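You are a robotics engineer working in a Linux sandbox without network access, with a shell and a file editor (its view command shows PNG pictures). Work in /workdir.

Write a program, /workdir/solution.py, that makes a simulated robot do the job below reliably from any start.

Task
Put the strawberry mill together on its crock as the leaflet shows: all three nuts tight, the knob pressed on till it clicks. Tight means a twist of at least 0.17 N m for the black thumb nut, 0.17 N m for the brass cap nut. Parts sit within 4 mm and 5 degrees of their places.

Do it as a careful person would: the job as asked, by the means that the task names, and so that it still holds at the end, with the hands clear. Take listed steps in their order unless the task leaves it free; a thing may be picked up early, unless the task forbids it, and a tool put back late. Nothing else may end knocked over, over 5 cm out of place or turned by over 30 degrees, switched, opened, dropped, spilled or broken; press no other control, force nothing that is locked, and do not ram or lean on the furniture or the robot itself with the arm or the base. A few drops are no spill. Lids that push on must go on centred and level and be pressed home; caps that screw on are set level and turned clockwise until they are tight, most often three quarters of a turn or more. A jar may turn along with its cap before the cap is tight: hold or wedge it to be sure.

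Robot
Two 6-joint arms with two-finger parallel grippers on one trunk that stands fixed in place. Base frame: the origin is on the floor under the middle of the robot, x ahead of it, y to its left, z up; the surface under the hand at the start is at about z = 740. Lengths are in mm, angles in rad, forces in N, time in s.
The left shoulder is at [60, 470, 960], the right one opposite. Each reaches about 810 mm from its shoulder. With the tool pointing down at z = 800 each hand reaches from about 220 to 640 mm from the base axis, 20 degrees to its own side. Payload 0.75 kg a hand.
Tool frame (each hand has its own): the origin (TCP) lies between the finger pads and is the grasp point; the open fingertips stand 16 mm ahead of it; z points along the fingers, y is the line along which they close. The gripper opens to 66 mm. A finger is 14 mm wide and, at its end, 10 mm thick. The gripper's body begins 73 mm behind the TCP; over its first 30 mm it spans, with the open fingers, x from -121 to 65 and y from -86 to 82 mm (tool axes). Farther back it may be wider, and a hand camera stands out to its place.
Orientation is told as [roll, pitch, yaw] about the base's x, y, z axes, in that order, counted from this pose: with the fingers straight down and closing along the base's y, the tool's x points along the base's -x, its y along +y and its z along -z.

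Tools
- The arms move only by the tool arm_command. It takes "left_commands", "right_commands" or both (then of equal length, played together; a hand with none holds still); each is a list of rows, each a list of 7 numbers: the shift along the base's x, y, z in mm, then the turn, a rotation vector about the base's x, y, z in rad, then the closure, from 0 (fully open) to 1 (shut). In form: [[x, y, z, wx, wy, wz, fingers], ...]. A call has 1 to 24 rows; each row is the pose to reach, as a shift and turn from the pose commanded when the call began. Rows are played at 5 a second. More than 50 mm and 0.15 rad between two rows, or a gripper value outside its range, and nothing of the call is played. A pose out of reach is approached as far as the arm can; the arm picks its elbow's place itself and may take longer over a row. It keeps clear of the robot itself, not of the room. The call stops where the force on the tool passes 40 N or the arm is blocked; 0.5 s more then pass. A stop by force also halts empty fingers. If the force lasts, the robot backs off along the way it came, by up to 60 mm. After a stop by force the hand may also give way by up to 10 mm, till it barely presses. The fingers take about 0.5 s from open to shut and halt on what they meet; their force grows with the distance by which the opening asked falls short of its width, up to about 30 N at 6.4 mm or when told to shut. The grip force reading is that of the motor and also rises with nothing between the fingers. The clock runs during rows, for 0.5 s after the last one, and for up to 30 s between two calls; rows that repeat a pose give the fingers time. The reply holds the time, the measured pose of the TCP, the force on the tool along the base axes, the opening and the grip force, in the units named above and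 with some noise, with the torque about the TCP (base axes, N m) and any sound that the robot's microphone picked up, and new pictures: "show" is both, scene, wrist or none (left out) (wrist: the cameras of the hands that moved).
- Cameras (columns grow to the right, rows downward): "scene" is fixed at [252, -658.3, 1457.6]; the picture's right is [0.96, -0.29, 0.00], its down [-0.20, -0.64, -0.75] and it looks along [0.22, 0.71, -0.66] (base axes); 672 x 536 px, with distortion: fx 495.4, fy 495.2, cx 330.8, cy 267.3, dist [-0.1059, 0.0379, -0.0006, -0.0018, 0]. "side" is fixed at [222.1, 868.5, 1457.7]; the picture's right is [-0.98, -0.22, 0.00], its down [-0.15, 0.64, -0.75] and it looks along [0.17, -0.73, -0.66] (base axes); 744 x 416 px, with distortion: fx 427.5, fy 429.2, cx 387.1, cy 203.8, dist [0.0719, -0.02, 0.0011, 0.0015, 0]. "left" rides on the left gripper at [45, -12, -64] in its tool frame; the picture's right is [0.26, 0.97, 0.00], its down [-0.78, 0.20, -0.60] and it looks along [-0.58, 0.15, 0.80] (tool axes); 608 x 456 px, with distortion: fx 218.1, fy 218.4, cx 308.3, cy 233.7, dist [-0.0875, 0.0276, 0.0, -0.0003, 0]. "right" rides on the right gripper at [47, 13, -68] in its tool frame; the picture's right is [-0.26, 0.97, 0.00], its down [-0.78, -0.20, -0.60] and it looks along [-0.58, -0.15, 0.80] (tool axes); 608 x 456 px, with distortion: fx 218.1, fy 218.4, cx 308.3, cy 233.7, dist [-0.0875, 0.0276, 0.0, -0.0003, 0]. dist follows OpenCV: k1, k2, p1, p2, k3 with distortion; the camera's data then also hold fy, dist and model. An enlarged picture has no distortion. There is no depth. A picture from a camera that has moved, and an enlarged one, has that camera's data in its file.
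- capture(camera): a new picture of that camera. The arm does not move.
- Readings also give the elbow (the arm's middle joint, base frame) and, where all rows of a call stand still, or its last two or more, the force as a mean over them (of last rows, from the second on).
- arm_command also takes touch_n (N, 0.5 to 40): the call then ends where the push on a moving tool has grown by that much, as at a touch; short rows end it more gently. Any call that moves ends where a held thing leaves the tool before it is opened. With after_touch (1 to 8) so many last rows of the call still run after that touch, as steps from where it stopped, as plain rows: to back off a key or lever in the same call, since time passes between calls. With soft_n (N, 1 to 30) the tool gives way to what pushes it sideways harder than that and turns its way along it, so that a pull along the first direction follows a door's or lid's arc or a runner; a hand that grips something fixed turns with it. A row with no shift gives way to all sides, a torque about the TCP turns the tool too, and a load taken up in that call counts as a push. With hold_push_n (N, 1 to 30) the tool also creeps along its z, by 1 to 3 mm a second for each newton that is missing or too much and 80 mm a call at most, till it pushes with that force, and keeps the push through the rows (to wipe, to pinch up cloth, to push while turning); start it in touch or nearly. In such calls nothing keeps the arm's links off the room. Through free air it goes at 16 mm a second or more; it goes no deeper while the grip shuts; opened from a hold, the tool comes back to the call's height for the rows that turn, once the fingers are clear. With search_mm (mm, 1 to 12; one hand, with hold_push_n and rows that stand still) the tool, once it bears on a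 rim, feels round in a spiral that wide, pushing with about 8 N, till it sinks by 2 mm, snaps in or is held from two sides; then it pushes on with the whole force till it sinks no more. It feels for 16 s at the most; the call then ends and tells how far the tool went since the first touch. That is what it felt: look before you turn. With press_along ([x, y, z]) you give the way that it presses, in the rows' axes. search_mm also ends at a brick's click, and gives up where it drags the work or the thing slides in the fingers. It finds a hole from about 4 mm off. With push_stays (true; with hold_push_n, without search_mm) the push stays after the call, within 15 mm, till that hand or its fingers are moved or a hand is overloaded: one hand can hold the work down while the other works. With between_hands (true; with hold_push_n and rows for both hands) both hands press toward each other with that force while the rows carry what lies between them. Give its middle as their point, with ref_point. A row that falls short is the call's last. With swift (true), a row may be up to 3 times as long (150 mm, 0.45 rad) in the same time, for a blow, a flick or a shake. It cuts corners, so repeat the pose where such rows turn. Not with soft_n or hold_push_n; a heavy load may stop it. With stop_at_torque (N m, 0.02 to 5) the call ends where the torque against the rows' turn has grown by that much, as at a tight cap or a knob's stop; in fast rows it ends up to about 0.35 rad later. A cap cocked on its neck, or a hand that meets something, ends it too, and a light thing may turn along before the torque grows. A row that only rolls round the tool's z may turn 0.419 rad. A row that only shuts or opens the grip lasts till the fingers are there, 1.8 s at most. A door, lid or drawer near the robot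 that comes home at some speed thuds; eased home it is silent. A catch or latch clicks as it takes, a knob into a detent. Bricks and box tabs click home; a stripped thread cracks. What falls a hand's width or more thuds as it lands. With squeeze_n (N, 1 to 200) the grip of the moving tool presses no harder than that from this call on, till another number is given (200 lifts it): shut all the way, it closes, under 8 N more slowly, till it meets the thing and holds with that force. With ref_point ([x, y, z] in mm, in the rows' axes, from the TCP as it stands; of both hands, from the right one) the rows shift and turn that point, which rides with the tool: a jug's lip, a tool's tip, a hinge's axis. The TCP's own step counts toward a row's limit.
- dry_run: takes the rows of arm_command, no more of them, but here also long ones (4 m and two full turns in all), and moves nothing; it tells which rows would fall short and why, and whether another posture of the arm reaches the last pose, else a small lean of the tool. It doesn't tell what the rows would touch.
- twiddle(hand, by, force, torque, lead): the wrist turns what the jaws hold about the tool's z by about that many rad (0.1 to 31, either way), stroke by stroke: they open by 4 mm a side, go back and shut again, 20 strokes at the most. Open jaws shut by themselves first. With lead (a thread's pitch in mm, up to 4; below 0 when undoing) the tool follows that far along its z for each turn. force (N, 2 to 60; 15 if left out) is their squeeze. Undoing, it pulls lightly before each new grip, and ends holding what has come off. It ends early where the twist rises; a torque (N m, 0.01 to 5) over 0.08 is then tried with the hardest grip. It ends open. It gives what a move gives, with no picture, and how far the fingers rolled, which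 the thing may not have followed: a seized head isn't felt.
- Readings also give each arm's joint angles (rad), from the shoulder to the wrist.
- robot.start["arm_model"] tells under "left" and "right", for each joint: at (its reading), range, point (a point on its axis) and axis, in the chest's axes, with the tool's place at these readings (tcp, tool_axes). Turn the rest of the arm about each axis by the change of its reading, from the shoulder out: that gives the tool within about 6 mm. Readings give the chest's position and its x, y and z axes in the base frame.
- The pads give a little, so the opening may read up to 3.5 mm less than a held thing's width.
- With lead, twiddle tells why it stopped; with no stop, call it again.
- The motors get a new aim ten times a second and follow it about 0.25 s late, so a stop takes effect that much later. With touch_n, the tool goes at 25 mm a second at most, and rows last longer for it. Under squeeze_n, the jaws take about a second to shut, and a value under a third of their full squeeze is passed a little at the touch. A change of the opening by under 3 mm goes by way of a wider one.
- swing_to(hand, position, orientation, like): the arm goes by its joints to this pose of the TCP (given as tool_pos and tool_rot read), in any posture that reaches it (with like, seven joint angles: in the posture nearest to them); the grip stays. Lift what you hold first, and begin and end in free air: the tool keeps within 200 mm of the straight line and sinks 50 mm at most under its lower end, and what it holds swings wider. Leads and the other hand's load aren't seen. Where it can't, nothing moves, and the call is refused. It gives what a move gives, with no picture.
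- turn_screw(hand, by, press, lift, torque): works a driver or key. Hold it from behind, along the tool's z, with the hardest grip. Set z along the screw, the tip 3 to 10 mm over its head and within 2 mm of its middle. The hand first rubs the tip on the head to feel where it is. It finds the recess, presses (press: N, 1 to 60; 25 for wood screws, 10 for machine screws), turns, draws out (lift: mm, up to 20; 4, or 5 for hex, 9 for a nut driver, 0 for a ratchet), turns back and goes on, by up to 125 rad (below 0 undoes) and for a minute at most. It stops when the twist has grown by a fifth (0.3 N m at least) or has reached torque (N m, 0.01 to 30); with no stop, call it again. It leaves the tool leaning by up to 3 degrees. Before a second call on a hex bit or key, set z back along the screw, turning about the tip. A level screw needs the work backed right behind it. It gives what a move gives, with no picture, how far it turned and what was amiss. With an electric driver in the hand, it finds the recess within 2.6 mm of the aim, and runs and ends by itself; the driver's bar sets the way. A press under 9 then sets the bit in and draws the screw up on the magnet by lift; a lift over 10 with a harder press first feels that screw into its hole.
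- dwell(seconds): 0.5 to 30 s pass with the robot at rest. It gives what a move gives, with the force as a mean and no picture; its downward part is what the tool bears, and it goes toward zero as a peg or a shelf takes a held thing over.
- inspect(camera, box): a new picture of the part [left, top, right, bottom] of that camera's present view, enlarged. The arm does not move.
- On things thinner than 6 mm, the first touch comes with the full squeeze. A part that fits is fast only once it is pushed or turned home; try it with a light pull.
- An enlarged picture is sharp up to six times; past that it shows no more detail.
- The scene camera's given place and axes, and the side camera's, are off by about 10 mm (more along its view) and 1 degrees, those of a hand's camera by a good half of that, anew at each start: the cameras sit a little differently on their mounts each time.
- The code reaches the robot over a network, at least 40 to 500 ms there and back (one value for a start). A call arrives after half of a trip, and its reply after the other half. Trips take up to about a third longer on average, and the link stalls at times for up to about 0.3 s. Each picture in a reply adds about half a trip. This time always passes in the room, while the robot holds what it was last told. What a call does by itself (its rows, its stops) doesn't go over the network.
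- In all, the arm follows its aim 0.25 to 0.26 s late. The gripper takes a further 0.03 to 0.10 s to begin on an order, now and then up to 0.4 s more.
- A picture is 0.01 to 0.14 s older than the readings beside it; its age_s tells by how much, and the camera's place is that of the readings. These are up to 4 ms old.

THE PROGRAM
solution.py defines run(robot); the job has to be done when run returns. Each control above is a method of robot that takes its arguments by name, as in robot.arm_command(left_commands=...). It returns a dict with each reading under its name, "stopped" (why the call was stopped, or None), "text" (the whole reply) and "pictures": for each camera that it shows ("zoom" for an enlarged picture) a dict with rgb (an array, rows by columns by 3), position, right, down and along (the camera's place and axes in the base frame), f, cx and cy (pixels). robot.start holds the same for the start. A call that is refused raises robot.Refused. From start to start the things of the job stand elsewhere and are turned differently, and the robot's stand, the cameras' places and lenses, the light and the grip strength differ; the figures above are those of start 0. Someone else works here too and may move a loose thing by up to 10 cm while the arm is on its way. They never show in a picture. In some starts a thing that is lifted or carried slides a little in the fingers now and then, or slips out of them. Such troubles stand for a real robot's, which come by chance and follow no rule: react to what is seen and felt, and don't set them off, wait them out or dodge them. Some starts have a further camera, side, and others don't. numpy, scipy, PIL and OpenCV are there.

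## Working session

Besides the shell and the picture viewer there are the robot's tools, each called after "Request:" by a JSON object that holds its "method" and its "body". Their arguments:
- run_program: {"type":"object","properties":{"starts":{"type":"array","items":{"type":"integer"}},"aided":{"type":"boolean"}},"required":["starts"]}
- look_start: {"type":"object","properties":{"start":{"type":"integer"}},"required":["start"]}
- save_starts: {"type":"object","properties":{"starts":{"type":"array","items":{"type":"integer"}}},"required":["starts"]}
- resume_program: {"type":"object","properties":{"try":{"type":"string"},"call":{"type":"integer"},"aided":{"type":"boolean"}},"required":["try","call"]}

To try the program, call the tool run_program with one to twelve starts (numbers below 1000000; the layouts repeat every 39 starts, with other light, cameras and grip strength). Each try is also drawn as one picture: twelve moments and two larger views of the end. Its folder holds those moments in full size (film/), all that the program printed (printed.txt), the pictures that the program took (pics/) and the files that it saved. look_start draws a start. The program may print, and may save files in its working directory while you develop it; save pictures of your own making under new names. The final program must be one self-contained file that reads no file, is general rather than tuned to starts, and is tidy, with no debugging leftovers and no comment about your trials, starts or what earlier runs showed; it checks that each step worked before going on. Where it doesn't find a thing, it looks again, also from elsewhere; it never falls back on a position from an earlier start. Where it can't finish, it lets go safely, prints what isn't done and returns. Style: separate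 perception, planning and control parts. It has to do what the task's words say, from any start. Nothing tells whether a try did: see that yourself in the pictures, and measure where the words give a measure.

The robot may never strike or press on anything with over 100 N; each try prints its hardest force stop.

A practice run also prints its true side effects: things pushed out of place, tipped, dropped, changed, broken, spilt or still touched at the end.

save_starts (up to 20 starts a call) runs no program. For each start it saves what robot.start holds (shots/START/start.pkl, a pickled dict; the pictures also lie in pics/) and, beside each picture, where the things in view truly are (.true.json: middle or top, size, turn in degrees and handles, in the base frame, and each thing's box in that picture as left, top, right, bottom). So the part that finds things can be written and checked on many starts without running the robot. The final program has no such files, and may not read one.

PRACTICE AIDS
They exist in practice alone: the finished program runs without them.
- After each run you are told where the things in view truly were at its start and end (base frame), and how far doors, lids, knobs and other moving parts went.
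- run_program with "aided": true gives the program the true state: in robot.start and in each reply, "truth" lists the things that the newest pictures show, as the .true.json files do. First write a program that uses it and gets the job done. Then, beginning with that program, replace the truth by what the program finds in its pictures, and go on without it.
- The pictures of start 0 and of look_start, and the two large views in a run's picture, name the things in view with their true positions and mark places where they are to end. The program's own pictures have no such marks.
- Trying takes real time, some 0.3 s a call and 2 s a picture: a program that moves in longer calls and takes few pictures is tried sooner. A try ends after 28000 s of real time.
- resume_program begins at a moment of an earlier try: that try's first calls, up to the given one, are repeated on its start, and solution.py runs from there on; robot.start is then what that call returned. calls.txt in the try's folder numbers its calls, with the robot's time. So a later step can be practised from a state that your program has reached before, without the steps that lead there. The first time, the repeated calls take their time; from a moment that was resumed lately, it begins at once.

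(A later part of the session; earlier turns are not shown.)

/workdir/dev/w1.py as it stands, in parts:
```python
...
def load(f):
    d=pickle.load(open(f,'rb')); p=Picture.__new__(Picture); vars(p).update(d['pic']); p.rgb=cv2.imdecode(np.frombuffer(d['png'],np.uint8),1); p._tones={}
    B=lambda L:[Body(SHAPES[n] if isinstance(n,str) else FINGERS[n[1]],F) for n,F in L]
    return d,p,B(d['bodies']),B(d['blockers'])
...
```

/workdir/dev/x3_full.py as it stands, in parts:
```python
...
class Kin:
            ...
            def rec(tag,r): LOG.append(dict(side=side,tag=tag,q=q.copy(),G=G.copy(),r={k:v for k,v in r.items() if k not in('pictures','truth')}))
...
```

```bash
cd /workdir; sed -n 1,130p src/20_fit.py; cat src/25_map.py src/30_kinematics.py src/32_calibrate.py
```

```text
# =============================================================================
# Perception
# =============================================================================

class Picture:
    """One camera picture, with the pose at which the camera is taken to be."""

    def __init__(self, data, frame=None):
        self.rgb = np.asarray(data['rgb'])
        self.height, self.width = self.rgb.shape[:2]
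        self.focal = np.array([data['f'], data.get('fy', data['f'])], float)
        self.centre = np.array([data['cx'], data['cy']], float)
        self.distortion = np.array(data['dist'], float) if 'dist' in data else None
        axes = np.column_stack([data['right'], data['down'], data['along']])
        self.told = pose(data['position'], Rotation.from_matrix(axes).as_matrix())
        self.frame = self.told if frame is None else frame
        self._tones = {}

    @property
    def eye(self):
        return self.frame[:3, 3]

    def project(self, points):
        """Pixels of points; those behind the camera land far outside the picture."""
        local = (np.asarray(points, float) - self.eye) @ self.frame[:3, :3]
        depth = local[..., 2]
        x, y = local[..., 0] / np.maximum(depth, 1e-3), local[..., 1] / np.maximum(depth, 1e-3)
        if self.distortion is not None:
            k1, k2, p1, p2 = self.distortion[:4]
            r2 = np.minimum(x * x + y * y, 4.0)
            gain = 1 + k1 * r2 + k2 * r2 * r2
            x, y = (x * gain + 2 * p1 * x * y + p2 * (r2 + 2 * x * x),
                    y * gain + p1 * (r2 + 2 * y * y) + 2 * p2 * x * y)
        pixels = np.stack([x, y], -1) * self.focal + self.centre
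        return np.where(depth[..., None] > 1, np.clip(pixels, -1e4, 1e4), -1e4)

    def rays(self, pixels):
        flat = (np.asarray(pixels, float).reshape(-1, 1, 2) - self.centre) / self.focal
        if self.distortion is not None:
            flat = cv2.undistortPointsIter(flat, np.eye(3), self.distortion, None, None,
                                           (cv2.TERM_CRITERIA_COUNT, 30, 0))
        flat = flat.reshape(-1, 2)
        return unit(np.c_[flat, np.ones(len(flat))] @ self.frame[:3, :3].T)

    def shows(self, pixels, margin=2):
        return ((pixels >= margin) & (pixels <= (self.width - 1 - margin, self.height - 1 - margin))).all(-1)

    def pixels_per_mm(self, point):
        return self.focal[0] / max((point - self.eye) @ self.frame[:3, 2], 20.0)

    def tones(self, blur):
        """Brightness and two colour contrasts, on a scale that is fair to dark things."""
        if blur not in self._tones:
            r, g, b = cv2.split(np.log(cv2.GaussianBlur(self.rgb.astype(np.float32), (0, 0), blur) + 30))
            self._tones[blur] = cv2.merge([(r + g + b) / 3, 0.9 * (r - b), 0.9 * (r - g)])
        return self._tones[blur]

    def sample(self, image, pixels):
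        pixels = pixels.astype(np.float32)
        return cv2.remap(image, pixels[..., 0], pixels[..., 1], cv2.INTER_LINEAR, borderMode=cv2.BORDER_REPLICATE)


class Body:
    """A shape at a pose."""

    def __init__(self, shape, frame):
        self.shape, self.frame = shape, frame

    def hides(self, points, eye):
        back = inverse(self.frame)
        return self.shape.hides(carry(back, points), carry(back, eye))

    def distances(self, points, most):
        """How far the points are outside the surface, up to a limit."""
        tree, local = self.shape.surface(), carry(inverse(self.frame), points)
        near = np.all((local > tree.mins - most) & (local < tree.maxes + most), axis=1)
        found = np.full(len(points), float(most))
        found[near] = np.minimum(tree.query(local[near], distance_upper_bound=most)[0], most)
        found[near] *= np.where(self.shape.contains(local[near]), -1, 1)
        return found

    def moved(self, move):
        return Body(self.shape, move @ self.frame)

    @property
    def middle(self):
        return carry(self.frame, self.shape.middle)


def visible_edges(picture, bodies, blockers=(), limit=500):
    """Samples of the bodies' edges that the picture should show."""
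    found = []
    for body in bodies:
        rows = body.shape.edges_from(carry(inverse(body.frame), picture.eye))
        found.append(np.c_[carry(body.frame, rows[:, :3]), rows[:, 3:6] @ body.frame[:3, :3].T, rows[:, 6:]])
    found = np.vstack(found)
    found = found[picture.shows(picture.project(found[:, :3]), 3)]
    found = found[np.abs(np.sum(unit(found[:, :3] - picture.eye) * found[:, 3:6], 1)) < 0.97]
    found = thinned(found, 2 * limit)
    for body in [*blockers, *bodies]:
        found = found[~body.hides(found[:, :3], picture.eye)]
    return thinned(found, limit)


def thinned(rows, limit):
    return rows if len(rows) <= limit else rows[np.linspace(0, len(rows) - 1, limit).astype(int)]


def pixel_normals(picture, edges):
    pixels = picture.project(edges[:, :3])
    along = unit(picture.project(edges[:, :3] + 0.1 * edges[:, 3:6]) - pixels)
    return pixels, np.c_[-along[:, 1], along[:, 0]]


def edge_jacobian(picture, edges, centre):
    """How far each edge moves across itself in the picture with a shift and a turn about centre."""
    pixels, normals = pixel_normals(picture, edges)
    gradient = np.column_stack([np.sum((picture.project(edges[:, :3] + 0.05 * axis) - pixels) * normals, 1) / 0.05
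                                for axis in np.eye(3)])
    return np.c_[gradient, np.cross(edges[:, :3] - centre, gradient)]


def vagueness(picture, bodies, blockers):
    """How ill a picture would tell where the ends of the mill's ears are, in mm."""
    edges, centre = visible_edges(picture, bodies, blockers, 2000), bodies[0].middle
    jacobian = edge_jacobian(picture, edges, centre)
    spread = np.linalg.inv(jacobian.T @ jacobian / 10 + loosely(5, 1 * DEG, 3 * DEG))
    return float(np.sqrt(np.diag(spread) @ (1, 1, 1, 0, 0, STUD_X ** 2)))


TABLE = 740.0
# How a part shows from above: its colour, the inner and outer radius of a ring, the height of its upper side,
# and how much of the ring it fills.
LOOKS = dict(crock=('cream', 0, 69, 90, 0.6), hopper=('grey', 45, 68, 45, 0.8), bar=('red', 0, 100, 20, 0.16),
             sieve=('steel', 0, 44, 6, 0.9), paddle=('black', 0, 42, 14, 0.6), crank=('steel', 0, 24, 14, 0.45),
             knob=('red', 0, 12, 24, 0.9), cap=('brass', 0, 12, 12, 0.8), nut=('black', 0, 13, 12, 0.7))


def inside(edges, points):
    """How far some points lie within a convex outline, given by its line equations."""
    return np.min(-points[..., :2] @ edges[:, :2].T - edges[:, 2], axis=-1)


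def ramp(value, low, high):
    return np.clip((value - low) / (high - low), 0, 1).astype(np.float32)


def colour_shares(picture):
    """For each colour that matters, how far each pixel has it.  Wood and trays are the measure."""
    r, g, b = cv2.split(np.log(cv2.GaussianBlur(picture.rgb.astype(np.float32), (0, 0), 0.8) + 8))
    warmth, redness, yellowness, light = r - b, r - g, 2 * g - r - b, (r + g + b) / 3
    top = (warmth > 0.32) & (warmth < 0.8) & (redness < 0.35) & picture.free
    top = top if top.sum() > 2000 else picture.free
    warmth, light = warmth / np.median(warmth[top]), light - np.median(light[top])
    yellowness -= np.percentile(yellowness[top], 15)
    grey = ramp(warmth, 0.65, 0.3) * ramp(redness, -0.2, -0.1) * ramp(redness, 0.4, 0.2)
    warm = ramp(warmth, 0.6, 0.8) * ramp(redness, 0.5, 0.35)
    dark = ramp(light, -0.2, -0.7)
    return dict(grey=grey, steel=grey * (1 - 0.7 * dark), black=grey * (0.3 + 0.7 * dark), red=ramp(redness, 0.35, 0.7),
                cream=ramp(warmth, 0.85, 0.65) * ramp(warmth, 0.05, 0.3) * ramp(light, -0.9, -0.5),
                brass=ramp(g - b, 0.65, 1.0), yellow=warm * ramp(yellowness, 0.07, 0.15),
                top=warm, lit=warm * ramp(light, -0.8, -0.4))


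def finger_mask(pictures):
    """The pixels that are dark in all of a hand's pictures: its own open fingers."""
    lightest = np.max([cv2.cvtColor(p.rgb, cv2.COLOR_RGB2GRAY) for p in pictures], axis=0)
    return (lightest < 0.45 * np.median(lightest[:len(lightest) // 3])).astype(np.uint8)


def silhouette(picture, body):
    """The pixels that a body covers, taken as convex."""
    mask = np.zeros(picture.rgb.shape[:2], np.uint8)
    points = carry(body.frame, body.shape.cloud(max(4.0, 5 * body.shape.spacing)))
    points = points[unit(points - picture.eye) @ picture.frame[:3, 2] > 0.4]
    if len(points) > 3:
        cv2.fillConvexPoly(mask, cv2.convexHull(picture.project(points).round().astype(np.int32)), 1)
    return cv2.dilate(mask, np.ones((7, 7), np.uint8)) > 0


class TopView:
    """The table as seen from straight above, pieced together from pictures of the hands' cameras."""
    CELL = 2.5
    GRID = np.stack(np.meshgrid(np.arange(150, 950, CELL), np.arange(-700, 750, CELL), indexing='ij'), -1)

    def __init__(self, pictures):
        self.pictures = pictures

    def share(self, colour, height, known=()):
        """How much of a colour each cell shows at some height over the table, and whether it is seen at all."""
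        points = np.dstack([self.GRID, np.full(self.GRID.shape[:2], TABLE + height)])
        total, weights = np.zeros((2, *self.GRID.shape[:2]), np.float32)
        for picture in self.pictures:
            free = picture.free & ~np.any([silhouette(picture, body) for body in known], axis=0)
            pixels = picture.project(points)
            weight = picture.shows(pixels) * picture.sample(free.astype(np.float32), pixels)
            weight *= np.maximum(-unit(points - picture.eye)[..., 2], 0) ** 10
            total += weight * picture.sample(colour_shares(picture)[colour], pixels)
            weights += weight
        return total / (weights + 1e-9), weights > 0.002

    def patches(self, colour, height, least_area):
        """The corners of each large patch of a colour, the largest first."""
        share, seen = self.share(colour, height)
        mask = cv2.morphologyEx(((share > 0.5) & seen).astype(np.uint8), cv2.MORPH_OPEN, np.ones((3, 3), np.uint8))
        outlines = [self.GRID[o[:, 0, 1], o[:, 0, 0]].astype(np.float32)
                    for o in cv2.findContours(mask, cv2.RETR_EXTERNAL, cv2.CHAIN_APPROX_NONE)[0]]
        return sorted((o for o in outlines if cv2.contourArea(o) > least_area), key=cv2.contourArea, reverse=True)

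    def best_match(self, signs, probes, places, yaws):
        """The pose at which some probes (x, y, weight) agree best with a map of values from -1 to 1."""
        best = []
        for yaw in yaws:
            cells = (places[:, None] + probes[:, :2] @ about_z(yaw)[:2, :2].T - self.GRID[0, 0]) / self.CELL
            scores = ndimage.map_coordinates(signs, cells.transpose(2, 0, 1), order=1) @ probes[:, 2]
            best.append((scores.max(), standing(*places[scores.argmax()], TABLE, yaw)))
        return max(best, key=lambda found: found[0])[1]

    def table(self):
        """The edges of the table top, as line equations.  The floor can look like wood, so the near edge is fitted as a line."""
        share, seen = self.share('lit', 0)
        probes = np.array([(x, y, np.sign(x)) for x in (-20, -6, 6, 20) for y in range(-500, 501, 20)], float)
        near = self.best_match(np.where(seen, 2 * share - 1, 0), probes, self.GRID[10:160, 280], spaced(12 * DEG, 0.3 * DEG))
        outline = ConvexHull(np.vstack(self.patches('lit', 0, 2e4))).equations
        return np.vstack([outline, (*-near[:2, 0], near[:2, 0] @ near[:2, 3])])

    def clutter(self, known):
        """Points of the large things on the table that are not among the known bodies."""
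        share, seen = self.share('top', 0, known)
        strange = cv2.morphologyEx(((share < 0.15) & seen).astype(np.uint8), cv2.MORPH_OPEN, np.ones((12, 12), np.uint8))
        return self.GRID[::2, ::2][strange[::2, ::2] > 0]

    def trays(self):
        """The poses of the trays, told by their yellow edges on the wood."""
        share, seen = self.share('yellow', 9)
        yellow, found = np.where(seen, 2 * share - 1, 0), {}
        edge = np.vstack([np.linspace(a, (-a[1], a[0]), 24) for a in rectangle(-1, 1, -1, 1)])
        probes = np.vstack([np.c_[edge * (TRAY_HALF + out), np.full(len(edge), np.sign(-out))] for out in (-8, -3, 3, 8)])
        for outline in self.patches('yellow', 9, 2e4)[::-1]:
            corners = cv2.boxPoints(cv2.minAreaRect(outline))
            side = max(corners[1] - corners[0], corners[2] - corners[1], key=norm)
            places = corners.mean(0) + list(itertools.product(spaced(16, 1), repeat=2))
            tray = self.best_match(yellow, probes, places, wrap(bearing(side), np.pi) + spaced(4 * DEG, 0.4 * DEG))
            found['left tray' if tray[1, 3] > 0 else 'right tray'] = tray
        return found

    def leaflet(self, known):
        """The pose of the leaflet's board, told by its pale foot on the wood."""
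        share, seen = self.share('top', 3, known)
        wood = np.where(seen, 2 * share - 1, 0)
        probes = np.array([(x, y, np.sign(-x)) for x in (-20, -6, 6, 20) for y in range(-200, 201, 20)]
                          + [(x, y, 2) for x in (6, 20) for y in (-235, -220, 220, 235)], float)
        return self.best_match(wood, probes, self.GRID[150:300:2, 160:400:4].reshape(-1, 2), spaced(20 * DEG, 2 * DEG))

    def candidates(self, name, known, table, lift=0.0):
        """Places that look like a part, the likeliest first; known bodies are left out of the pictures."""
        colour, inner, radius, height, fill = LOOKS[name.split()[-1]]
        top, seen = self.share('top', height + lift, known)
        widest = (1.5 * radius + 15) / self.CELL
        far_from_top = ndimage.distance_transform_edt(np.pad((top < 0.7) & seen, 60, constant_values=True)) > widest
        on_table = ndimage.distance_transform_edt(~far_from_top)[60:-60, 60:-60] > widest
        on_table &= inside(table, self.GRID) > 0
        share, seen = self.share(colour, height + lift, known)
        seen = (seen & on_table).astype(np.float32)
        span = np.arange(-int(radius / 2 + 6), int(radius / 2 + 6) + 1) * self.CELL
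        away = np.hypot(*np.meshgrid(span, span))
        means = []
        for kernel, least in (((away >= inner) & (away < radius), 0.8), ((away > radius + 4) & (away < 1.25 * radius + 13), 0.3)):
            kernel = kernel.astype(np.float32) / kernel.sum()
            means.append(cv2.filter2D(share * seen, -1, kernel) / np.maximum(cv2.filter2D(seen, -1, kernel), least))
        response = (means[0] - 0.8 * means[1]) / fill * on_table
        peaks = (response == ndimage.maximum_filter(response, int(max(radius, 20) / self.CELL) * 2 + 1)) & (response > 0.2)
        print('candidates', name, np.sort(response[peaks])[::-1][:3], self.GRID[peaks][np.argsort(-response[peaks])][:3].tolist(), file=LOG)  #dev
        return [np.r_[place, TABLE] for place in self.GRID[peaks][np.argsort(-response[peaks])]]


# =============================================================================
# The arms' kinematics, and their calibration from pictures
# =============================================================================

WRIST = (0, 0, -200.0)  # in the tool's frame
ARM_STRETCH = 596.0     # the most that is asked between shoulder and wrist
JOINT_MARGIN = np.array([0.1, 0.02, 0.1, 0.1, 0.1, 0.1])


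class Chain:
    """An arm's six joints, as the robot describes them."""

    def __init__(self, model, chest):
        self.used = [i for i, axis in enumerate(model['axis']) if norm(axis) > 0.5]
        self.axes = unit(np.array(model['axis'])[self.used]) @ chest[:3, :3].T
        self.points = carry(chest, np.array(model['point'])[self.used])
        self.rest = np.array(model['at'])[self.used]
        self.limits = np.array(model['range'])[self.used]
        self.tool = chest @ pose(model['tcp'], Rotation.from_matrix(np.transpose(model['tool_axes'])).as_matrix())
        self.shoulder = self.points[1]
        self.roll_sign = -np.sign(self.axes[5] @ self.tool[:3, 2])

    def forward(self, joints):
        """The tool's pose, and each joint's axis and a point on it."""
        rotation, shift, axes, points = np.eye(3), np.zeros(3), [], []
        for axis, point, angle in zip(self.axes, self.points, joints - self.rest):
            axes.append(rotation @ axis)
            points.append(rotation @ point + shift)
            rotation = rotation @ turn(axis * angle)
            shift = points[-1] - rotation @ point
        return pose(shift, rotation) @ self.tool, np.array(axes), np.array(points)

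    def jacobian(self, joints, centre):
        _, axes, points = self.forward(joints)
        return np.c_[np.cross(axes, centre - points), axes].T

    def allows(self, joints, margin=0.0):
        return bool(np.all((joints > self.limits[:, 0] + margin) & (joints < self.limits[:, 1] - margin)))

    def solve(self, goal, joints):
        """The joint angles near the given ones that put the tool at goal, or None."""
        for _ in range(30):
            tool, axes, points = self.forward(joints)
            error = difference(tool, goal, tool[:3, 3])
            if norm(error * (1, 1, 1, 200, 200, 200)) < 0.01:
                return joints
            step = np.linalg.lstsq(np.c_[np.cross(axes, tool[:3, 3] - points), axes].T, error, rcond=1e-7)[0]
            joints = joints + step * min(1.0, 0.4 / np.abs(step).max())
        return None

    def posture(self, goal):
        """Joint angles for a tool pose with the elbow up, or None.

        The wrist is bent down, or up where the tool is nearly level.
        """
        wrist = carry(goal, WRIST) - self.shoulder
        if norm(wrist) > ARM_STRETCH or norm(wrist[:2]) < 120:
            return None
        way = 1 if goal[2, 2] < -0.35 else -1
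        bend = 2 * np.arccos(norm(wrist) / 606)
        rise = np.arcsin(wrist[2] / norm(wrist))
        joints = np.array([bearing(wrist) * self.axes[0, 2], 1.375 - rise - bend / 2, 0.196 + bend, 0, way, 0])
        tool, axes, _ = self.forward(joints)
        forearm = axes[3] * np.sign(axes[3] @ wrist)
        joints[4] = way * np.arccos(np.clip(forearm @ goal[:3, 2], -1, 1))
        joints[3] = turn_of(turn_between(axes[4], way * np.cross(forearm, goal[:3, 2]))) @ axes[3]
        tool, axes, _ = self.forward(joints)
        joints[5] = turn_of(goal @ inverse(tool)) @ axes[5]
        joints = self.solve(goal, joints)
        if joints is None or way * joints[4] < 0.15 or abs(joints[3]) > 2.0:
            return None
        return joints if self.allows(joints, JOINT_MARGIN) else None


class Calibration:
    """Where an arm's tool and camera truly are when its motors report a pose.

    The errors are: offset and sag of each joint, the camera's place on its
    mount (shift and turn, in the tool's axes) and the shift of the arm's foot.
    """
    OFFSET, SAG, MOUNT, FOOT = slice(0, 6), slice(6, 12), slice(12, 18), slice(18, 21)
    SPREAD = np.r_[np.array([1, 1, 1, 3, 3, 3, 0.01, 0.5, 0.5, 2, 2, 0.01]) * DEG,
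                   12, 12, 12, [0.5 * DEG] * 3, 4, 4, 4]

    def __init__(self, chain):
        self.chain = chain
        self.errors = np.zeros(len(self.SPREAD))
        self.expected, self.firmness = self.errors.copy(), np.diag(self.SPREAD ** -2)
        self.told_mounts = []

    def note_mount(self, read_tool, told_camera):
        self.told_mounts.append(inverse(read_tool) @ told_camera)
        mounts = np.array(self.told_mounts)
        self.told_mount = pose(mounts[:, :3, 3].mean(0), Rotation.from_matrix(mounts[:, :3, :3]).mean().as_matrix())

    @property
    def mount(self):
        """The camera's pose in the tool's frame."""
        return move_about(self.told_mount[:3, 3], self.errors[self.MOUNT]) @ self.told_mount

    def loads(self, joints):
        """How hard the hand's weight bears on each joint, about 1 at the most."""
        tool, axes, points = self.chain.forward(joints)
        return np.sum(np.cross(tool[:3, 3] - 120 * tool[:3, 2] - points, -UP) * axes, 1) / (500, 500, 300, 200, 200, 200)

    def bend(self, joints):
        return self.errors[self.OFFSET] + self.errors[self.SAG] * self.loads(joints)

    def tool(self, joints):
        return shifted(self.chain.forward(joints + self.bend(joints))[0], self.errors[self.FOOT])

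    def joints_for(self, tool, near=None):
        """The joint readings at which the tool truly has this pose, or None."""
        goal = shifted(tool, -self.errors[self.FOOT])
        joints = self.chain.posture(goal) if near is None else self.chain.solve(goal, near)
        return None if joints is None else joints - self.bend(joints)

    def sensitivity(self, joints, centre):
        """How a thing seen at centre seems to move with each of the errors."""
        tool = self.tool(joints)
        axes, eye = tool[:3, :3], carry(tool, self.mount[:3, 3])
        jacobian = self.chain.jacobian(joints + self.bend(joints), centre - self.errors[self.FOOT])
        return np.hstack([jacobian, jacobian * self.loads(joints), np.vstack([axes, 0 * axes]),
                          np.vstack([-skew(centre - eye) @ axes, axes]), np.eye(6, 3)])


def find_mount(calibration, pictures, gap):
    """Tell from the open fingers, dark in every picture, where the camera sits on the hand."""
    picture = copy.copy(pictures[0])
    dark = finger_mask(pictures)
    distance = np.minimum(cv2.distanceTransform(dark, cv2.DIST_L2, 3) + cv2.distanceTransform(1 - dark, cv2.DIST_L2, 3), 12)
    fingers = fingers_at(np.eye(4), gap)
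    outline = np.vstack([carry(f.frame, f.shape.edges[::3, :3]) for f in fingers])
    picture.frame = calibration.told_mount
    best = np.zeros(3)
    for limit, step in ((27, 3), (3, 1)):
        shifts = best + np.array(list(itertools.product(spaced(limit, step), repeat=3)))
        best = shifts[np.argmin(picture.sample(distance, picture.project(outline - shifts[:, None])).mean(1))]
    views = []
    for picture in map(copy.copy, pictures):
        picture.frame = shifted(calibration.told_mount, best)
        views.append((picture, ()))
    fit = refine(views, fingers, views[0][0].eye, loosely(5, 0.5 * DEG), 1.5, 0.12)
    if fit.score < 0.25:
        return False
    mount = inverse(fit.move) @ views[0][0].frame
    part = calibration.MOUNT
    firmness = blurred(fit.information, 0.25, 0.1 * DEG)
    measured = difference(calibration.told_mount, mount, calibration.told_mount[:3, 3])
    calibration.firmness[part, part] = np.diag(calibration.SPREAD[part] ** -2) + firmness
    calibration.expected[part] = np.linalg.solve(calibration.firmness[part, part], firmness @ measured)
    calibration.errors = calibration.expected.copy()
    return True


def blurred(information, shift, angle):
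    """Information after some further noise is added."""
    noise = np.diag([shift ** 2] * 3 + [angle ** 2] * 3)
    return np.linalg.solve(np.eye(6) + information @ noise, information)


class Sighting:
    """A level thing at rest, as one picture from a hand's camera showed it.  Its label changes when it is moved."""

    def __init__(self, calibration, label, height, frame, fit):
        self.calibration, self.joints, self.label, self.height = calibration, fit.picture.joints, label, height
        self.seen = inverse(fit.picture.frame) @ frame
        self.centre = carry(inverse(frame), fit.centre)
        self.information = blurred(fit.information / 3, 0.25, 0.1 * DEG)
        self.misfit = 0.0

    @property
    def frame(self):
        return self.calibration.tool(self.joints) @ self.calibration.mount @ self.seen


def adjust(sightings):
    """Fit the arms' errors so that all sightings of a thing agree; give the things' poses."""
    calibrations = list({id(s.calibration): s.calibration for s in sightings}.values())
    heights = {s.label: s.height for s in sightings}
    things = {s.label: standing(*s.frame[:2, 3], s.height, yaw_of(s.frame)) for s in sightings}
    width = len(Calibration.SPREAD)
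    columns = {key: slice(width * k, width * (k + 1)) for k, key in enumerate(calibrations)}
    first = width * len(calibrations)
    columns.update({label: slice(first + 4 * k, first + 4 * k + 4) for k, label in enumerate(things)})
    count = first + 4 * len(things)
    for tolerance in (1e4, 1e3, 100, 30, 20, 20, 20):
        information, push = np.eye(count) * 1e-9, np.zeros(count)
        for c in calibrations:
            information[columns[c], columns[c]] += c.firmness
            push[columns[c]] += c.firmness @ (c.expected - c.errors)
        for label, frame in things.items():
            height = columns[label].start + 2
            information[height, height] += 1.0
            push[height] += heights[label] - frame[2, 3]
        for s in sightings:
            frame, thing = s.frame, things[s.label]
            if frame[:3, 0] @ thing[:3, 0] < 0:
                thing = thing @ standing(0, 0, 0, np.pi)
            centre = carry(frame, s.centre)
            miss = difference(frame, thing, centre)
            jacobian = np.zeros((6, count))
            jacobian[:, columns[s.calibration]] = s.calibration.sensitivity(s.joints, centre)
            jacobian[:, columns[s.label]] = -np.c_[np.eye(6, 3), np.r_[np.cross(UP, centre - thing[:3, 3]), UP]]
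            s.misfit = float(miss @ s.information @ miss)
            weighted = jacobian.T @ s.information / (1 + s.misfit / tolerance)
            information += weighted @ jacobian
            push += weighted @ miss
        step = np.linalg.solve(information, push)
        for c in calibrations:
            c.errors = c.errors + step[columns[c]]
        for label, frame in things.items():
            x, y, z, yaw = step[columns[label]]
            things[label] = pose(frame[:3, 3] + (x, y, z), about_z(yaw) @ frame[:3, :3])
    return things
```

```bash
cd /workdir; for f in runs/04[89]_*/log.txt; do echo "$f"; grep -h "off middle\|slid" $f | tail -n 9 | grep -A8 "off middle" | sed -e "s/, 0, \[[0-9., ]*\]//g" | cut -c1-200; done | head -120
```

```text
runs/048_start45/log.txt
[985] off middle [ 2.28 -0.95  0.44] [('crock', [374.0, -117.0, 795.0], 155.0), ('hopper', [373.0, -115.0, 831.0], -25.0), ('cap', [371.0, -113.0, 874.0], 41.0, 2, [865.0, 883.0])]
[997] slid 0.5 [ 2.1 -0.9 -0. ] [0.3 0.  0. ] [-10.  -6.   1.]
[998] slid 1.5 [ 2.1 -0.9 -0. ] [ 3.9 -2.5 -0.2] [-10.  -6.   0.]
[1006] off middle [-2.54 -0.24 -0.17] [('crock', [375.0, -117.0, 795.0], 155.0), ('hopper', [377.0, -117.0, 831.0], -25.0), ('cap', [375.0, -116.0, 874.0], 41.0, 2, [865.0, 883.0])]
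[1015] slid 0.5 [-2.3  1.   0. ] [-0.8  0.3  0.1] [ 7.  4. -2.]
[1016] slid 1.5 [-2.3  1.   0. ] [-4.6  2.   0. ] [ 6.  2. -0.]
[1024] off middle [ 2.28 -0.48  0.13] [('crock', [375.0, -116.0, 795.0], 155.0), ('hopper', [373.0, -115.0, 831.0], -26.0), ('cap', [371.0, -113.0, 874.0], 41.0, 2, [865.0, 883.0])]
[1032] slid 0.5 [ 2.1 -0.9 -0. ] [ 0.5  0.1 -0.1] [-4. -2.  1.]
[1033] slid 1.5 [ 2.1 -0.9 -0. ] [ 4.  -2.5 -0.2] [ 6. 12. -2.]
runs/048_start49/log.txt
runs/048_start55/log.txt
[993] off middle [-1.13  1.05 -0.02] [('crock', [424.0, -156.0, 795.0], 166.0), ('hopper', [425.0, -157.0, 831.0], 166.0), ('cap', [423.0, -157.0, 874.0], -106.0, 1, [865.0, 883.0])]
runs/048_start62/log.txt
[1027] off middle [-2.58 -0.12  0.  ] [('crock', [399.0, 205.0, 795.0], 4.0), ('hopper', [401.0, 205.0, 831.0], 3.0), ('cap', [400.0, 205.0, 874.0], -160.0, 2, [865.0, 883.0])]
[1039] slid 0.5 [-2.6 -0.2 -0. ] [-1.6 -0.4 -0.2] [ 8. -6. -0.]
[1040] slid 1.5 [-2.6 -0.2 -0. ] [-3.2 -0.7 -0.2] [10. -5.  0.]
[1048] off middle [1.75 0.55 0.13] [('crock', [399.0, 205.0, 795.0], 4.0), ('hopper', [397.0, 204.0, 831.0], 4.0), ('cap', [396.0, 205.0, 874.0], -159.0, 2, [865.0, 883.0])]
[1059] slid 0.5 [1.7 0.1 0. ] [0.7 0.1 0. ] [-11.   7.   3.]
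[1060] slid 1.5 [1.7 0.1 0. ] [4.1 2.1 0.5] [-4.  1. -2.]
[1068] off middle [-2.07 -1.04 -0.12] [('crock', [399.0, 205.0, 795.0], 4.0), ('hopper', [400.0, 206.0, 831.0], 4.0), ('cap', [399.0, 206.0, 874.0], -159.0, 2, [865.0, 883.0])]
[1076] slid 0.5 [-2.1 -0.2 -0. ] [-1.1 -0.3  0.4] [12. -7. -3.]
[1077] slid 1.5 [-2.1 -0.2 -0. ] [-2.9 -0.4  0.4] [ 9. -4.  3.]
runs/048_start63/log.txt
[1078] off middle [-2.34  1.35 -0.15] [('crock', [429.0, -156.0, 795.0], -19.0), ('hopper', [431.0, -158.0, 831.0], -19.0), ('cap', [428.0, -158.0, 874.0], 19.0, 1, [865.0, 883.0])]
[1088] slid 0.5 [-2.2  0.7  0. ] [-0.3 -0.1 -0.1] [14.  9. -0.]
[1089] slid 1.5 [-2.2  0.7  0. ] [-1.6  0.3 -0.1] [12.  5.  1.]
[1090] slid 2.5 [-2.2  0.7  0. ] [-4.9  1.3 -0. ] [ 1. -4. -0.]
[1098] off middle [2.03 0.55 0.14] [('crock', [428.0, -157.0, 795.0], -20.0), ('hopper', [426.0, -156.0, 831.0], -20.0), ('cap', [423.0, -156.0, 874.0], 18.0, 1, [865.0, 883.0])]
[1109] slid 0.5 [ 1.9 -0.7  0. ] [1.  0.1 0. ] [-12.  -6.   0.]
[1110] slid 1.5 [ 1.9 -0.7  0. ] [ 4.3 -2.1  0.2] [-5. -2. -2.]
runs/048_start65/log.txt
runs/048_start66/log.txt
[1038] off middle [-0.72  1.3  -0.29] [('crock', [331.0, -101.0, 795.0], 163.0), ('hopper', [332.0, -102.0, 831.0], 163.0), ('cap', [329.0, -101.0, 874.0], 47.0, 2, [865.0, 883.0])]
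runs/048_start78/log.txt
[1021] off middle [-2.01 -1.17 -0.12] [('crock', [422.0, 191.0, 795.0], -167.0), ('hopper', [424.0, 192.0, 831.0], -167.0), ('cap', [423.0, 192.0, 874.0], 151.0, 2, [865.0, 883.0])]
[1031] slid 0.5 [-2.  -0.4 -0. ] [-0.6  0.1 -0. ] [12. -6. -1.]
[1032] slid 1.5 [-2.  -0.4 -0. ] [-2.9 -0.8 -0.4] [ 3.  0. -1.]
[1040] off middle [ 1.79 -0.7   0.01] [('crock', [422.0, 191.0, 795.0], -167.0), ('hopper', [420.0, 191.0, 831.0], -167.0), ('cap', [420.0, 191.0, 874.0], 152.0, 2, [865.0, 883.0])]
[1051] slid 0.5 [1.7 0.4 0. ] [-0.   0.3 -0.4] [-10.   4.   0.]
[1052] slid 1.5 [1.7 0.4 0. ] [ 4.5  1.5 -0.7] [-10.   4.   0.]
[1060] off middle [-2.38 -1.11 -0.21] [('crock', [423.0, 191.0, 795.0], -167.0), ('hopper', [425.0, 193.0, 831.0], -167.0), ('cap', [424.0, 193.0, 874.0], 153.0, 2, [865.0, 883.0])]
[1069] slid 0.5 [-2.3 -0.5 -0. ] [-0.3 -0.2  0.1] [ 7. -3. -4.]
[1070] slid 1.5 [-2.3 -0.5 -0. ] [-3.4 -1.6  0.2] [12. -5. -2.]
runs/048_start79/log.txt
[1064] off middle [-2.53  0.61  0.01] [('crock', [390.0, -107.0, 795.0], -14.0), ('hopper', [392.0, -108.0, 831.0], 166.0), ('cap', [390.0, -108.0, 874.0], 167.0, 2, [865.0, 883.0])]
[1079] slid 0.5 [-2.4  0.7  0. ] [-0.6  0.1  0. ] [12. 10. -2.]
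[1080] slid 1.5 [-2.4  0.7  0. ] [-4.5  1.2  0.3] [ 3. -1. -3.]
[1088] off middle [2.35 0.25 0.61] [('crock', [390.0, -107.0, 795.0], -14.0), ('hopper', [387.0, -107.0, 831.0], 165.0), ('cap', [385.0, -107.0, 874.0], 166.0, 2, [865.0, 883.0])]
[1098] slid 0.5 [ 2.3 -0.6  0. ] [1.1 0.1 0. ] [-7. -5.  3.]
[1099] slid 1.5 [ 2.3 -0.6  0. ] [ 4.4 -1.8  0.6] [-9. -6. -5.]
[1107] off middle [-2.67  1.31 -0.06] [('crock', [390.0, -107.0, 795.0], -14.0), ('hopper', [392.0, -109.0, 831.0], 166.0), ('cap', [390.0, -109.0, 874.0], 167.0, 2, [865.0, 883.0])]
[1116] slid 0.5 [-2.6  0.7 -0. ] [-2.1  0.1  0.1] [12. 10. -0.]
[1117] slid 1.5 [-2.6  0.7 -0. ] [-4.3  1.2 -0. ] [ -6. -11.   2.]
runs/048_start80/log.txt
[1109] off middle [1.89 0.96 0.31] [('crock', [390.0, 226.0, 795.0], 115.0), ('hopper', [389.0, 227.0, 831.0], -65.0), ('cap', [389.0, 228.0, 874.0], 87.0, 1, [865.0, 883.0])]
[1117] slid 0.5 [ 0.8 -1.7 -0. ] [ 0.9 -1.4 -0.1] [-8.  7.  2.]
[1125] off middle [0.68 1.1  0.17] [('crock', [390.0, 226.0, 795.0], 115.0), ('hopper', [389.0, 226.0, 831.0], -65.0), ('cap', [389.0, 227.0, 874.0], 87.0, 1, [865.0, 883.0])]
runs/048_start81/log.txt
runs/048_start82/log.txt
[947] off middle [2.25 0.87 0.26] [('crock', [348.0, 186.0, 795.0], 114.0), ('hopper', [346.0, 187.0, 831.0], -66.0), ('cap', [345.0, 188.0, 874.0], -58.0, 2, [865.0, 883.0])]
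[955] slid 0.5 [ 1. -2. -0.] [ 1.2 -1.7  0.1] [-7.  8.  2.]
[963] off middle [1.03 0.52 0.82] [('crock', [348.0, 186.0, 795.0], 114.0), ('hopper', [347.0, 186.0, 831.0], -66.0), ('cap', [346.0, 187.0, 874.0], -58.0, 2, [865.0, 883.0])]
runs/049_start49/log.txt
[1220] off middle [2.4  0.86 0.47] [('crock', [481.0, 130.0, 795.0], -15.0), ('hopper', [479.0, 130.0, 831.0], 165.0), ('cap', [477.0, 131.0, 874.0], 163.0, 2, [865.0, 883.0])]
[1229] slid 0.5 [ 2.3 -0.6 -0. ] [ 1.9 -0.4 -0. ] [-13.  11.   1.]
[1237] off middle [0.57 1.16 0.12] [('crock', [481.0, 130.0, 795.0], -15.0), ('hopper', [480.0, 129.0, 831.0], 165.0), ('cap', [479.0, 130.0, 874.0], 163.0, 2, [865.0, 883.0])]
runs/049_start65/log.txt
[986] off middle [ 1.95 -0.53  0.36] [('crock', [377.0, 156.0, 795.0], 10.0), ('hopper', [375.0, 156.0, 831.0], -170.0), ('cap', [373.0, 155.0, 874.0], 73.0, 1, [865.0, 883.0])]
[1001] slid 0.5 [ 1.9  0.3 -0. ] [ 0.8 -0.2 -0.1] [-10.   7.   3.]
[1002] slid 1.5 [ 1.9  0.3 -0. ] [4.5 0.7 0.2] [-2. -2. -2.]
[1010] off middle [-2.38 -0.49  0.03] [('crock', [377.0, 156.0, 795.0], 10.0), ('hopper', [379.0, 157.0, 831.0], -170.0), ('cap', [377.0, 156.0, 874.0], 73.0, 1, [865.0, 883.0])]
[1019] slid 0.5 [-2.3 -0.4  0. ] [-0.7  0.3 -0. ] [10. -6. -1.]
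[1020] slid 1.5 [-2.3 -0.4  0. ] [-4.5 -0.4 -0. ] [ 5. -2. -3.]
[1028] off middle [ 2.01 -0.84  0.35] [('crock', [377.0, 156.0, 795.0], 10.0), ('hopper', [374.0, 156.0, 831.0], -170.0), ('cap', [372.0, 156.0, 874.0], 73.0, 1, [865.0, 883.0])]
[1037] slid 0.5 [2.  0.4 0. ] [ 0.9 -0.2 -0. ] [-10.   7.   2.]
[1038] slid 1.5 [2.  0.4 0. ] [ 3.3  1.  -0.2] [-3. -2.  0.]
runs/049_start81/log.txt
[970] off middle [-1.05  1.16  0.18] [('crock', [335.0, -98.0, 795.0], -11.0), ('hopper', [336.0, -99.0, 831.0], 169.0), ('cap', [334.0, -99.0, 874.0], -154.0, 2, [865.0, 883.0])]
runs/049_start83/log.txt
[1044] off middle [ 1.79 -1.09  0.16] [('crock', [358.0, 200.0, 795.0], 128.0), ('hopper', [358.0, 202.0, 831.0], -52.0), ('cap', [358.0, 204.0, 874.0], -88.0, 2, [865.0, 883.0])]
[1052] slid 0.5 [ 1.1 -1.4  0. ] [ 0.6 -0.9  0.3] [-9.  8.  3.]
[1053] slid 1.5 [ 1.1 -1.4  0. ] [ 1.  -1.9  0.4] [-5.  5. -4.]
[1061] off middle [-0.01 -0.63 -0.05] [('crock', [358.0, 200.0, 795.0], 128.0), ('hopper', [358.0, 200.0, 831.0], -52.0), ('cap', [358.0, 202.0, 874.0], -88.0, 2, [865.0, 883.0])]
runs/049_start84/log.txt
[1075] off middle [2.55 0.14 0.5 ] [('crock', [373.0, -118.0, 795.0], 155.0), ('hopper', [371.0, -117.0, 831.0], -24.0), ('cap', [368.0, -117.0, 874.0], 15.0, 2, [865.0, 883.0])]
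[1083] slid 0.5 [ 2.3 -1.  -0. ] [ 1.4 -0.1 -0. ] [-10.  -6.   1.]
[1084] slid 1.5 [ 2.3 -1.  -0. ] [ 4.  -2.5 -0. ] [-6. -1. -1.]
[1092] off middle [-2.54  0.89  0.13] [('crock', [373.0, -118.0, 795.0], 155.0), ('hopper', [375.0, -120.0, 831.0], -24.0), ('cap', [372.0, -119.0, 874.0], 15.0, 2, [865.0, 883.0])]
[1104] slid 0.5 [-2.3  1.   0. ] [-0.7  0.1 -0.1] [10.  7. -2.]
[1105] slid 1.5 [-2.3  1.   0. ] [-4.1  2.3  0.2] [10.  6. -2.]
[1113] off middle [2.46 0.08 0.52] [('crock', [373.0, -118.0, 795.0], 155.0), ('hopper', [371.0, -117.0, 831.0], -25.0), ('cap', [368.0, -117.0, 874.0], 14.0, 2, [865.0, 883.0])]
[1122] slid 0.5 [ 2.2 -1.  -0. ] [0.4 0.  0. ] [-7. -4.  2.]
[1123] slid 1.5 [ 2.2 -1.  -0. ] [ 3.7 -2.   0. ] [-8. -2.  2.]
runs/049_start85/log.txt
[1228] off middle [-1.86 -1.18  0.19] [('crock', [433.0, -66.0, 795.0], -1.0), ('hopper', [430.0, -66.0, 831.0], -1.0), ('cap', [429.0, -67.0, 874.0], -36.0, 2, [865.0, 883.0])]
[1236] slid 0.5 [ 1.9 -0.  -0. ] [ 0.5  0.4 -0.1] [-11.  -8.   2.]
[1237] slid 1.5 [ 1.9 -0.  -0. ] [ 3.1  0.2 -0.2] [-5. -2.  3.]
[1245] off middle [ 0.77 -0.96 -0.2 ] [('crock', [433.0, -66.0, 795.0], -1.0), ('hopper', [434.0, -66.0, 831.0], -1.0), ('cap', [432.0, -67.0, 874.0], -36.0, 2, [865.0, 883.0])]
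runs/049_start86/log.txt
[977] off middle [-2.38  0.59 -0.32] [('crock', [431.0, -167.0, 795.0], -18.0), ('hopper', [433.0, -168.0, 831.0], -18.0), ('cap', [431.0, -169.0, 874.0], 40.0, 1, [865.0, 883.0])]
[988] slid 0.5 [-2.3  0.8  0. ] [-0.9  0.3 -0.2] [10.  4. -2.]
[989] slid 1.5 [-2.3  0.8  0. ] [-3.7  1.5 -0. ] [10.  6.  0.]
[997] off middle [2.34 0.22 0.52] [('crock', [431.0, -167.0, 795.0], -18.0), ('hopper', [429.0, -166.0, 831.0], -18.0), ('cap', [427.0, -167.0, 874.0], 40.0, 1, [865.0, 883.0])]
[1006] slid 0.5 [ 2.2 -0.8 -0. ] [1.5 0.3 0. ] [-10.  -5.   1.]
[1007] slid 1.5 [ 2.2 -0.8 -0. ] [ 3.8 -1.8  0.2] [ 1.  4. -6.]
[1015] off middle [-2.21  0.97 -0.17] [('crock', [431.0, -167.0, 795.0], -18.0), ('hopper', [433.0, -168.0, 831.0], -18.0), ('cap', [431.0, -169.0, 874.0], 40.0, 1, [865.0, 883.0])]
[1026] slid 0.5 [-2.1  0.7  0. ] [-1.   0.5 -0.1] [10.  6. -3.]
[1027] slid 1.5 [-2.1  0.7  0. ] [-3.5  1.5  0.1] [ 7.  3. -1.]
runs/049_start87/log.txt
[1034] off middle [ 2.02  0.06 -0.27] [('crock', [380.0, 152.0, 795.0], -172.0), ('hopper', [377.0, 152.0, 831.0], 7.0), ('cap', [375.0, 151.0, 874.0], -167.0, 2, [865.0, 883.0])]
[1045] slid 0.5 [ 2.   0.3 -0. ] [ 0.7 -0.2 -0.1] [-8.  6.  1.]
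[1046] slid 1.5 [ 2.   0.3 -0. ] [3.3 1.2 0.2] [-2. -2.  0.]
[1054] off middle [-0.37 -1.13  0.1 ] [('crock', [380.0, 152.0, 795.0], -173.0), ('hopper', [380.0, 153.0, 831.0], 8.0), ('cap', [377.0, 153.0, 874.0], -167.0, 2, [865.0, 883.0])]
runs/049_start88/log.txt
[1139] off middle [-2.36 -0.63 -0.22] [('crock', [480.0, 128.0, 795.0], -12.0), ('hopper', [483.0, 128.0, 831.0], 168.0), ('cap', [480.0, 128.0, 874.0], -16.0, 2, [865.0, 883.0])]
[1148] slid 0.5 [-2.3  0.5  0. ] [-1.4  0.4  0.1] [ 15. -11.   0.]
[1149] slid 1.5 [-2.3  0.5  0. ] [-4.2  0.4  0.2] [10. -7.  1.]
[1157] off middle [1.75 0.05 0.13] [('crock', [480.0, 128.0, 795.0], -12.0), ('hopper', [478.0, 128.0, 831.0], 168.0), ('cap', [476.0, 128.0, 874.0], -16.0, 2, [865.0, 883.0])]
[1172] slid 0.5 [ 1.7 -0.4  0. ] [ 0.1 -0.2 -0. ] [-8.  5.  2.]
```

```bash
cd /workdir; cat start0/pics/000_scene.json | head -40; ls start0 start0/pics; python - <<'E'
import pickle
R=pickle.load(open('/workdir/runs/049_start86/rec.pkl','rb'))
for t in R[0][2]['truth']: print({k:v for k,v in t.items() if k!='box'})
E
```

```text
{"position": [252.0, -658.3, 1457.6], "right": [0.9556, -0.2946, 0.0], "down": [-0.1957, -0.635, -0.7473], "along": [0.2201, 0.7142, -0.6645], "f": 495.4, "cx": 330.8, "cy": 267.3, "fy": 495.2, "dist": [-0.1059, 0.0379, -0.0006, -0.0018, 0], "model": "radial", "age_s": 0.117}start0:
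pics

start0/pics:
000_left.json
000_left.png
000_right.json
000_right.png
000_scene.json
000_scene.png
000_side.json
000_side.png
{'name': 'stoneware crock', 'centre': [548.0, -36.0, 795.0], 'size': [204.0, 138.0, 111.0], 'yaw': -29.0, 'tilt': 0, 'foot_top_z': [740.0, 851.0]}
{'name': 'mill hopper', 'centre': [620.0, 289.0, 775.0], 'size': [200.0, 136.0, 63.0], 'yaw': -95.0, 'tilt': 0, 'foot_top_z': [744.0, 807.0]}
{'name': 'sieve disc', 'centre': [470.0, 356.0, 754.0], 'size': [88.0, 88.0, 21.0], 'yaw': 85.0, 'tilt': 0, 'foot_top_z': [744.0, 765.0]}
{'name': 'mill paddle', 'centre': [430.0, 246.0, 777.0], 'size': [84.0, 84.0, 67.0], 'yaw': -117.0, 'tilt': 0, 'foot_top_z': [744.0, 811.0]}
{'name': 'red bridge bar', 'centre': [555.0, -305.0, 759.0], 'size': [200.0, 26.0, 6.0], 'yaw': 0.0, 'tilt': 0, 'foot_top_z': [756.0, 762.0]}
{'name': 'mill crank', 'centre': [443.0, -450.0, 763.0], 'size': [75.0, 24.0, 26.0], 'yaw': -106.0, 'tilt': 10, 'foot_top_z': [744.0, 783.0]}
{'name': 'black thumb nut', 'centre': [424.0, -335.0, 751.0], 'size': [25.0, 25.0, 14.0], 'yaw': 148.0, 'tilt': 0, 'foot_top_z': [744.0, 758.0]}
{'name': 'black thumb nut', 'centre': [625.0, -455.0, 751.0], 'size': [25.0, 25.0, 14.0], 'yaw': 7.0, 'tilt': 0, 'foot_top_z': [744.0, 758.0]}
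{'name': 'brass cap nut', 'centre': [528.0, -502.0, 748.0], 'size': [23.0, 23.0, 17.0], 'yaw': -87.0, 'tilt': 0, 'foot_top_z': [740.0, 757.0]}
{'name': 'red crank knob', 'centre': [576.0, -516.0, 757.0], 'size': [22.0, 22.0, 34.0], 'yaw': 30.0, 'tilt': 0, 'foot_top_z': [740.0, 774.0]}
{'name': 'yellow crank tray', 'centre': [555.0, -355.0, 748.0], 'size': [240.0, 320.0, 16.0], 'yaw': -90.0, 'tilt': 0, 'foot_top_z': [740.0, 756.0]}
```

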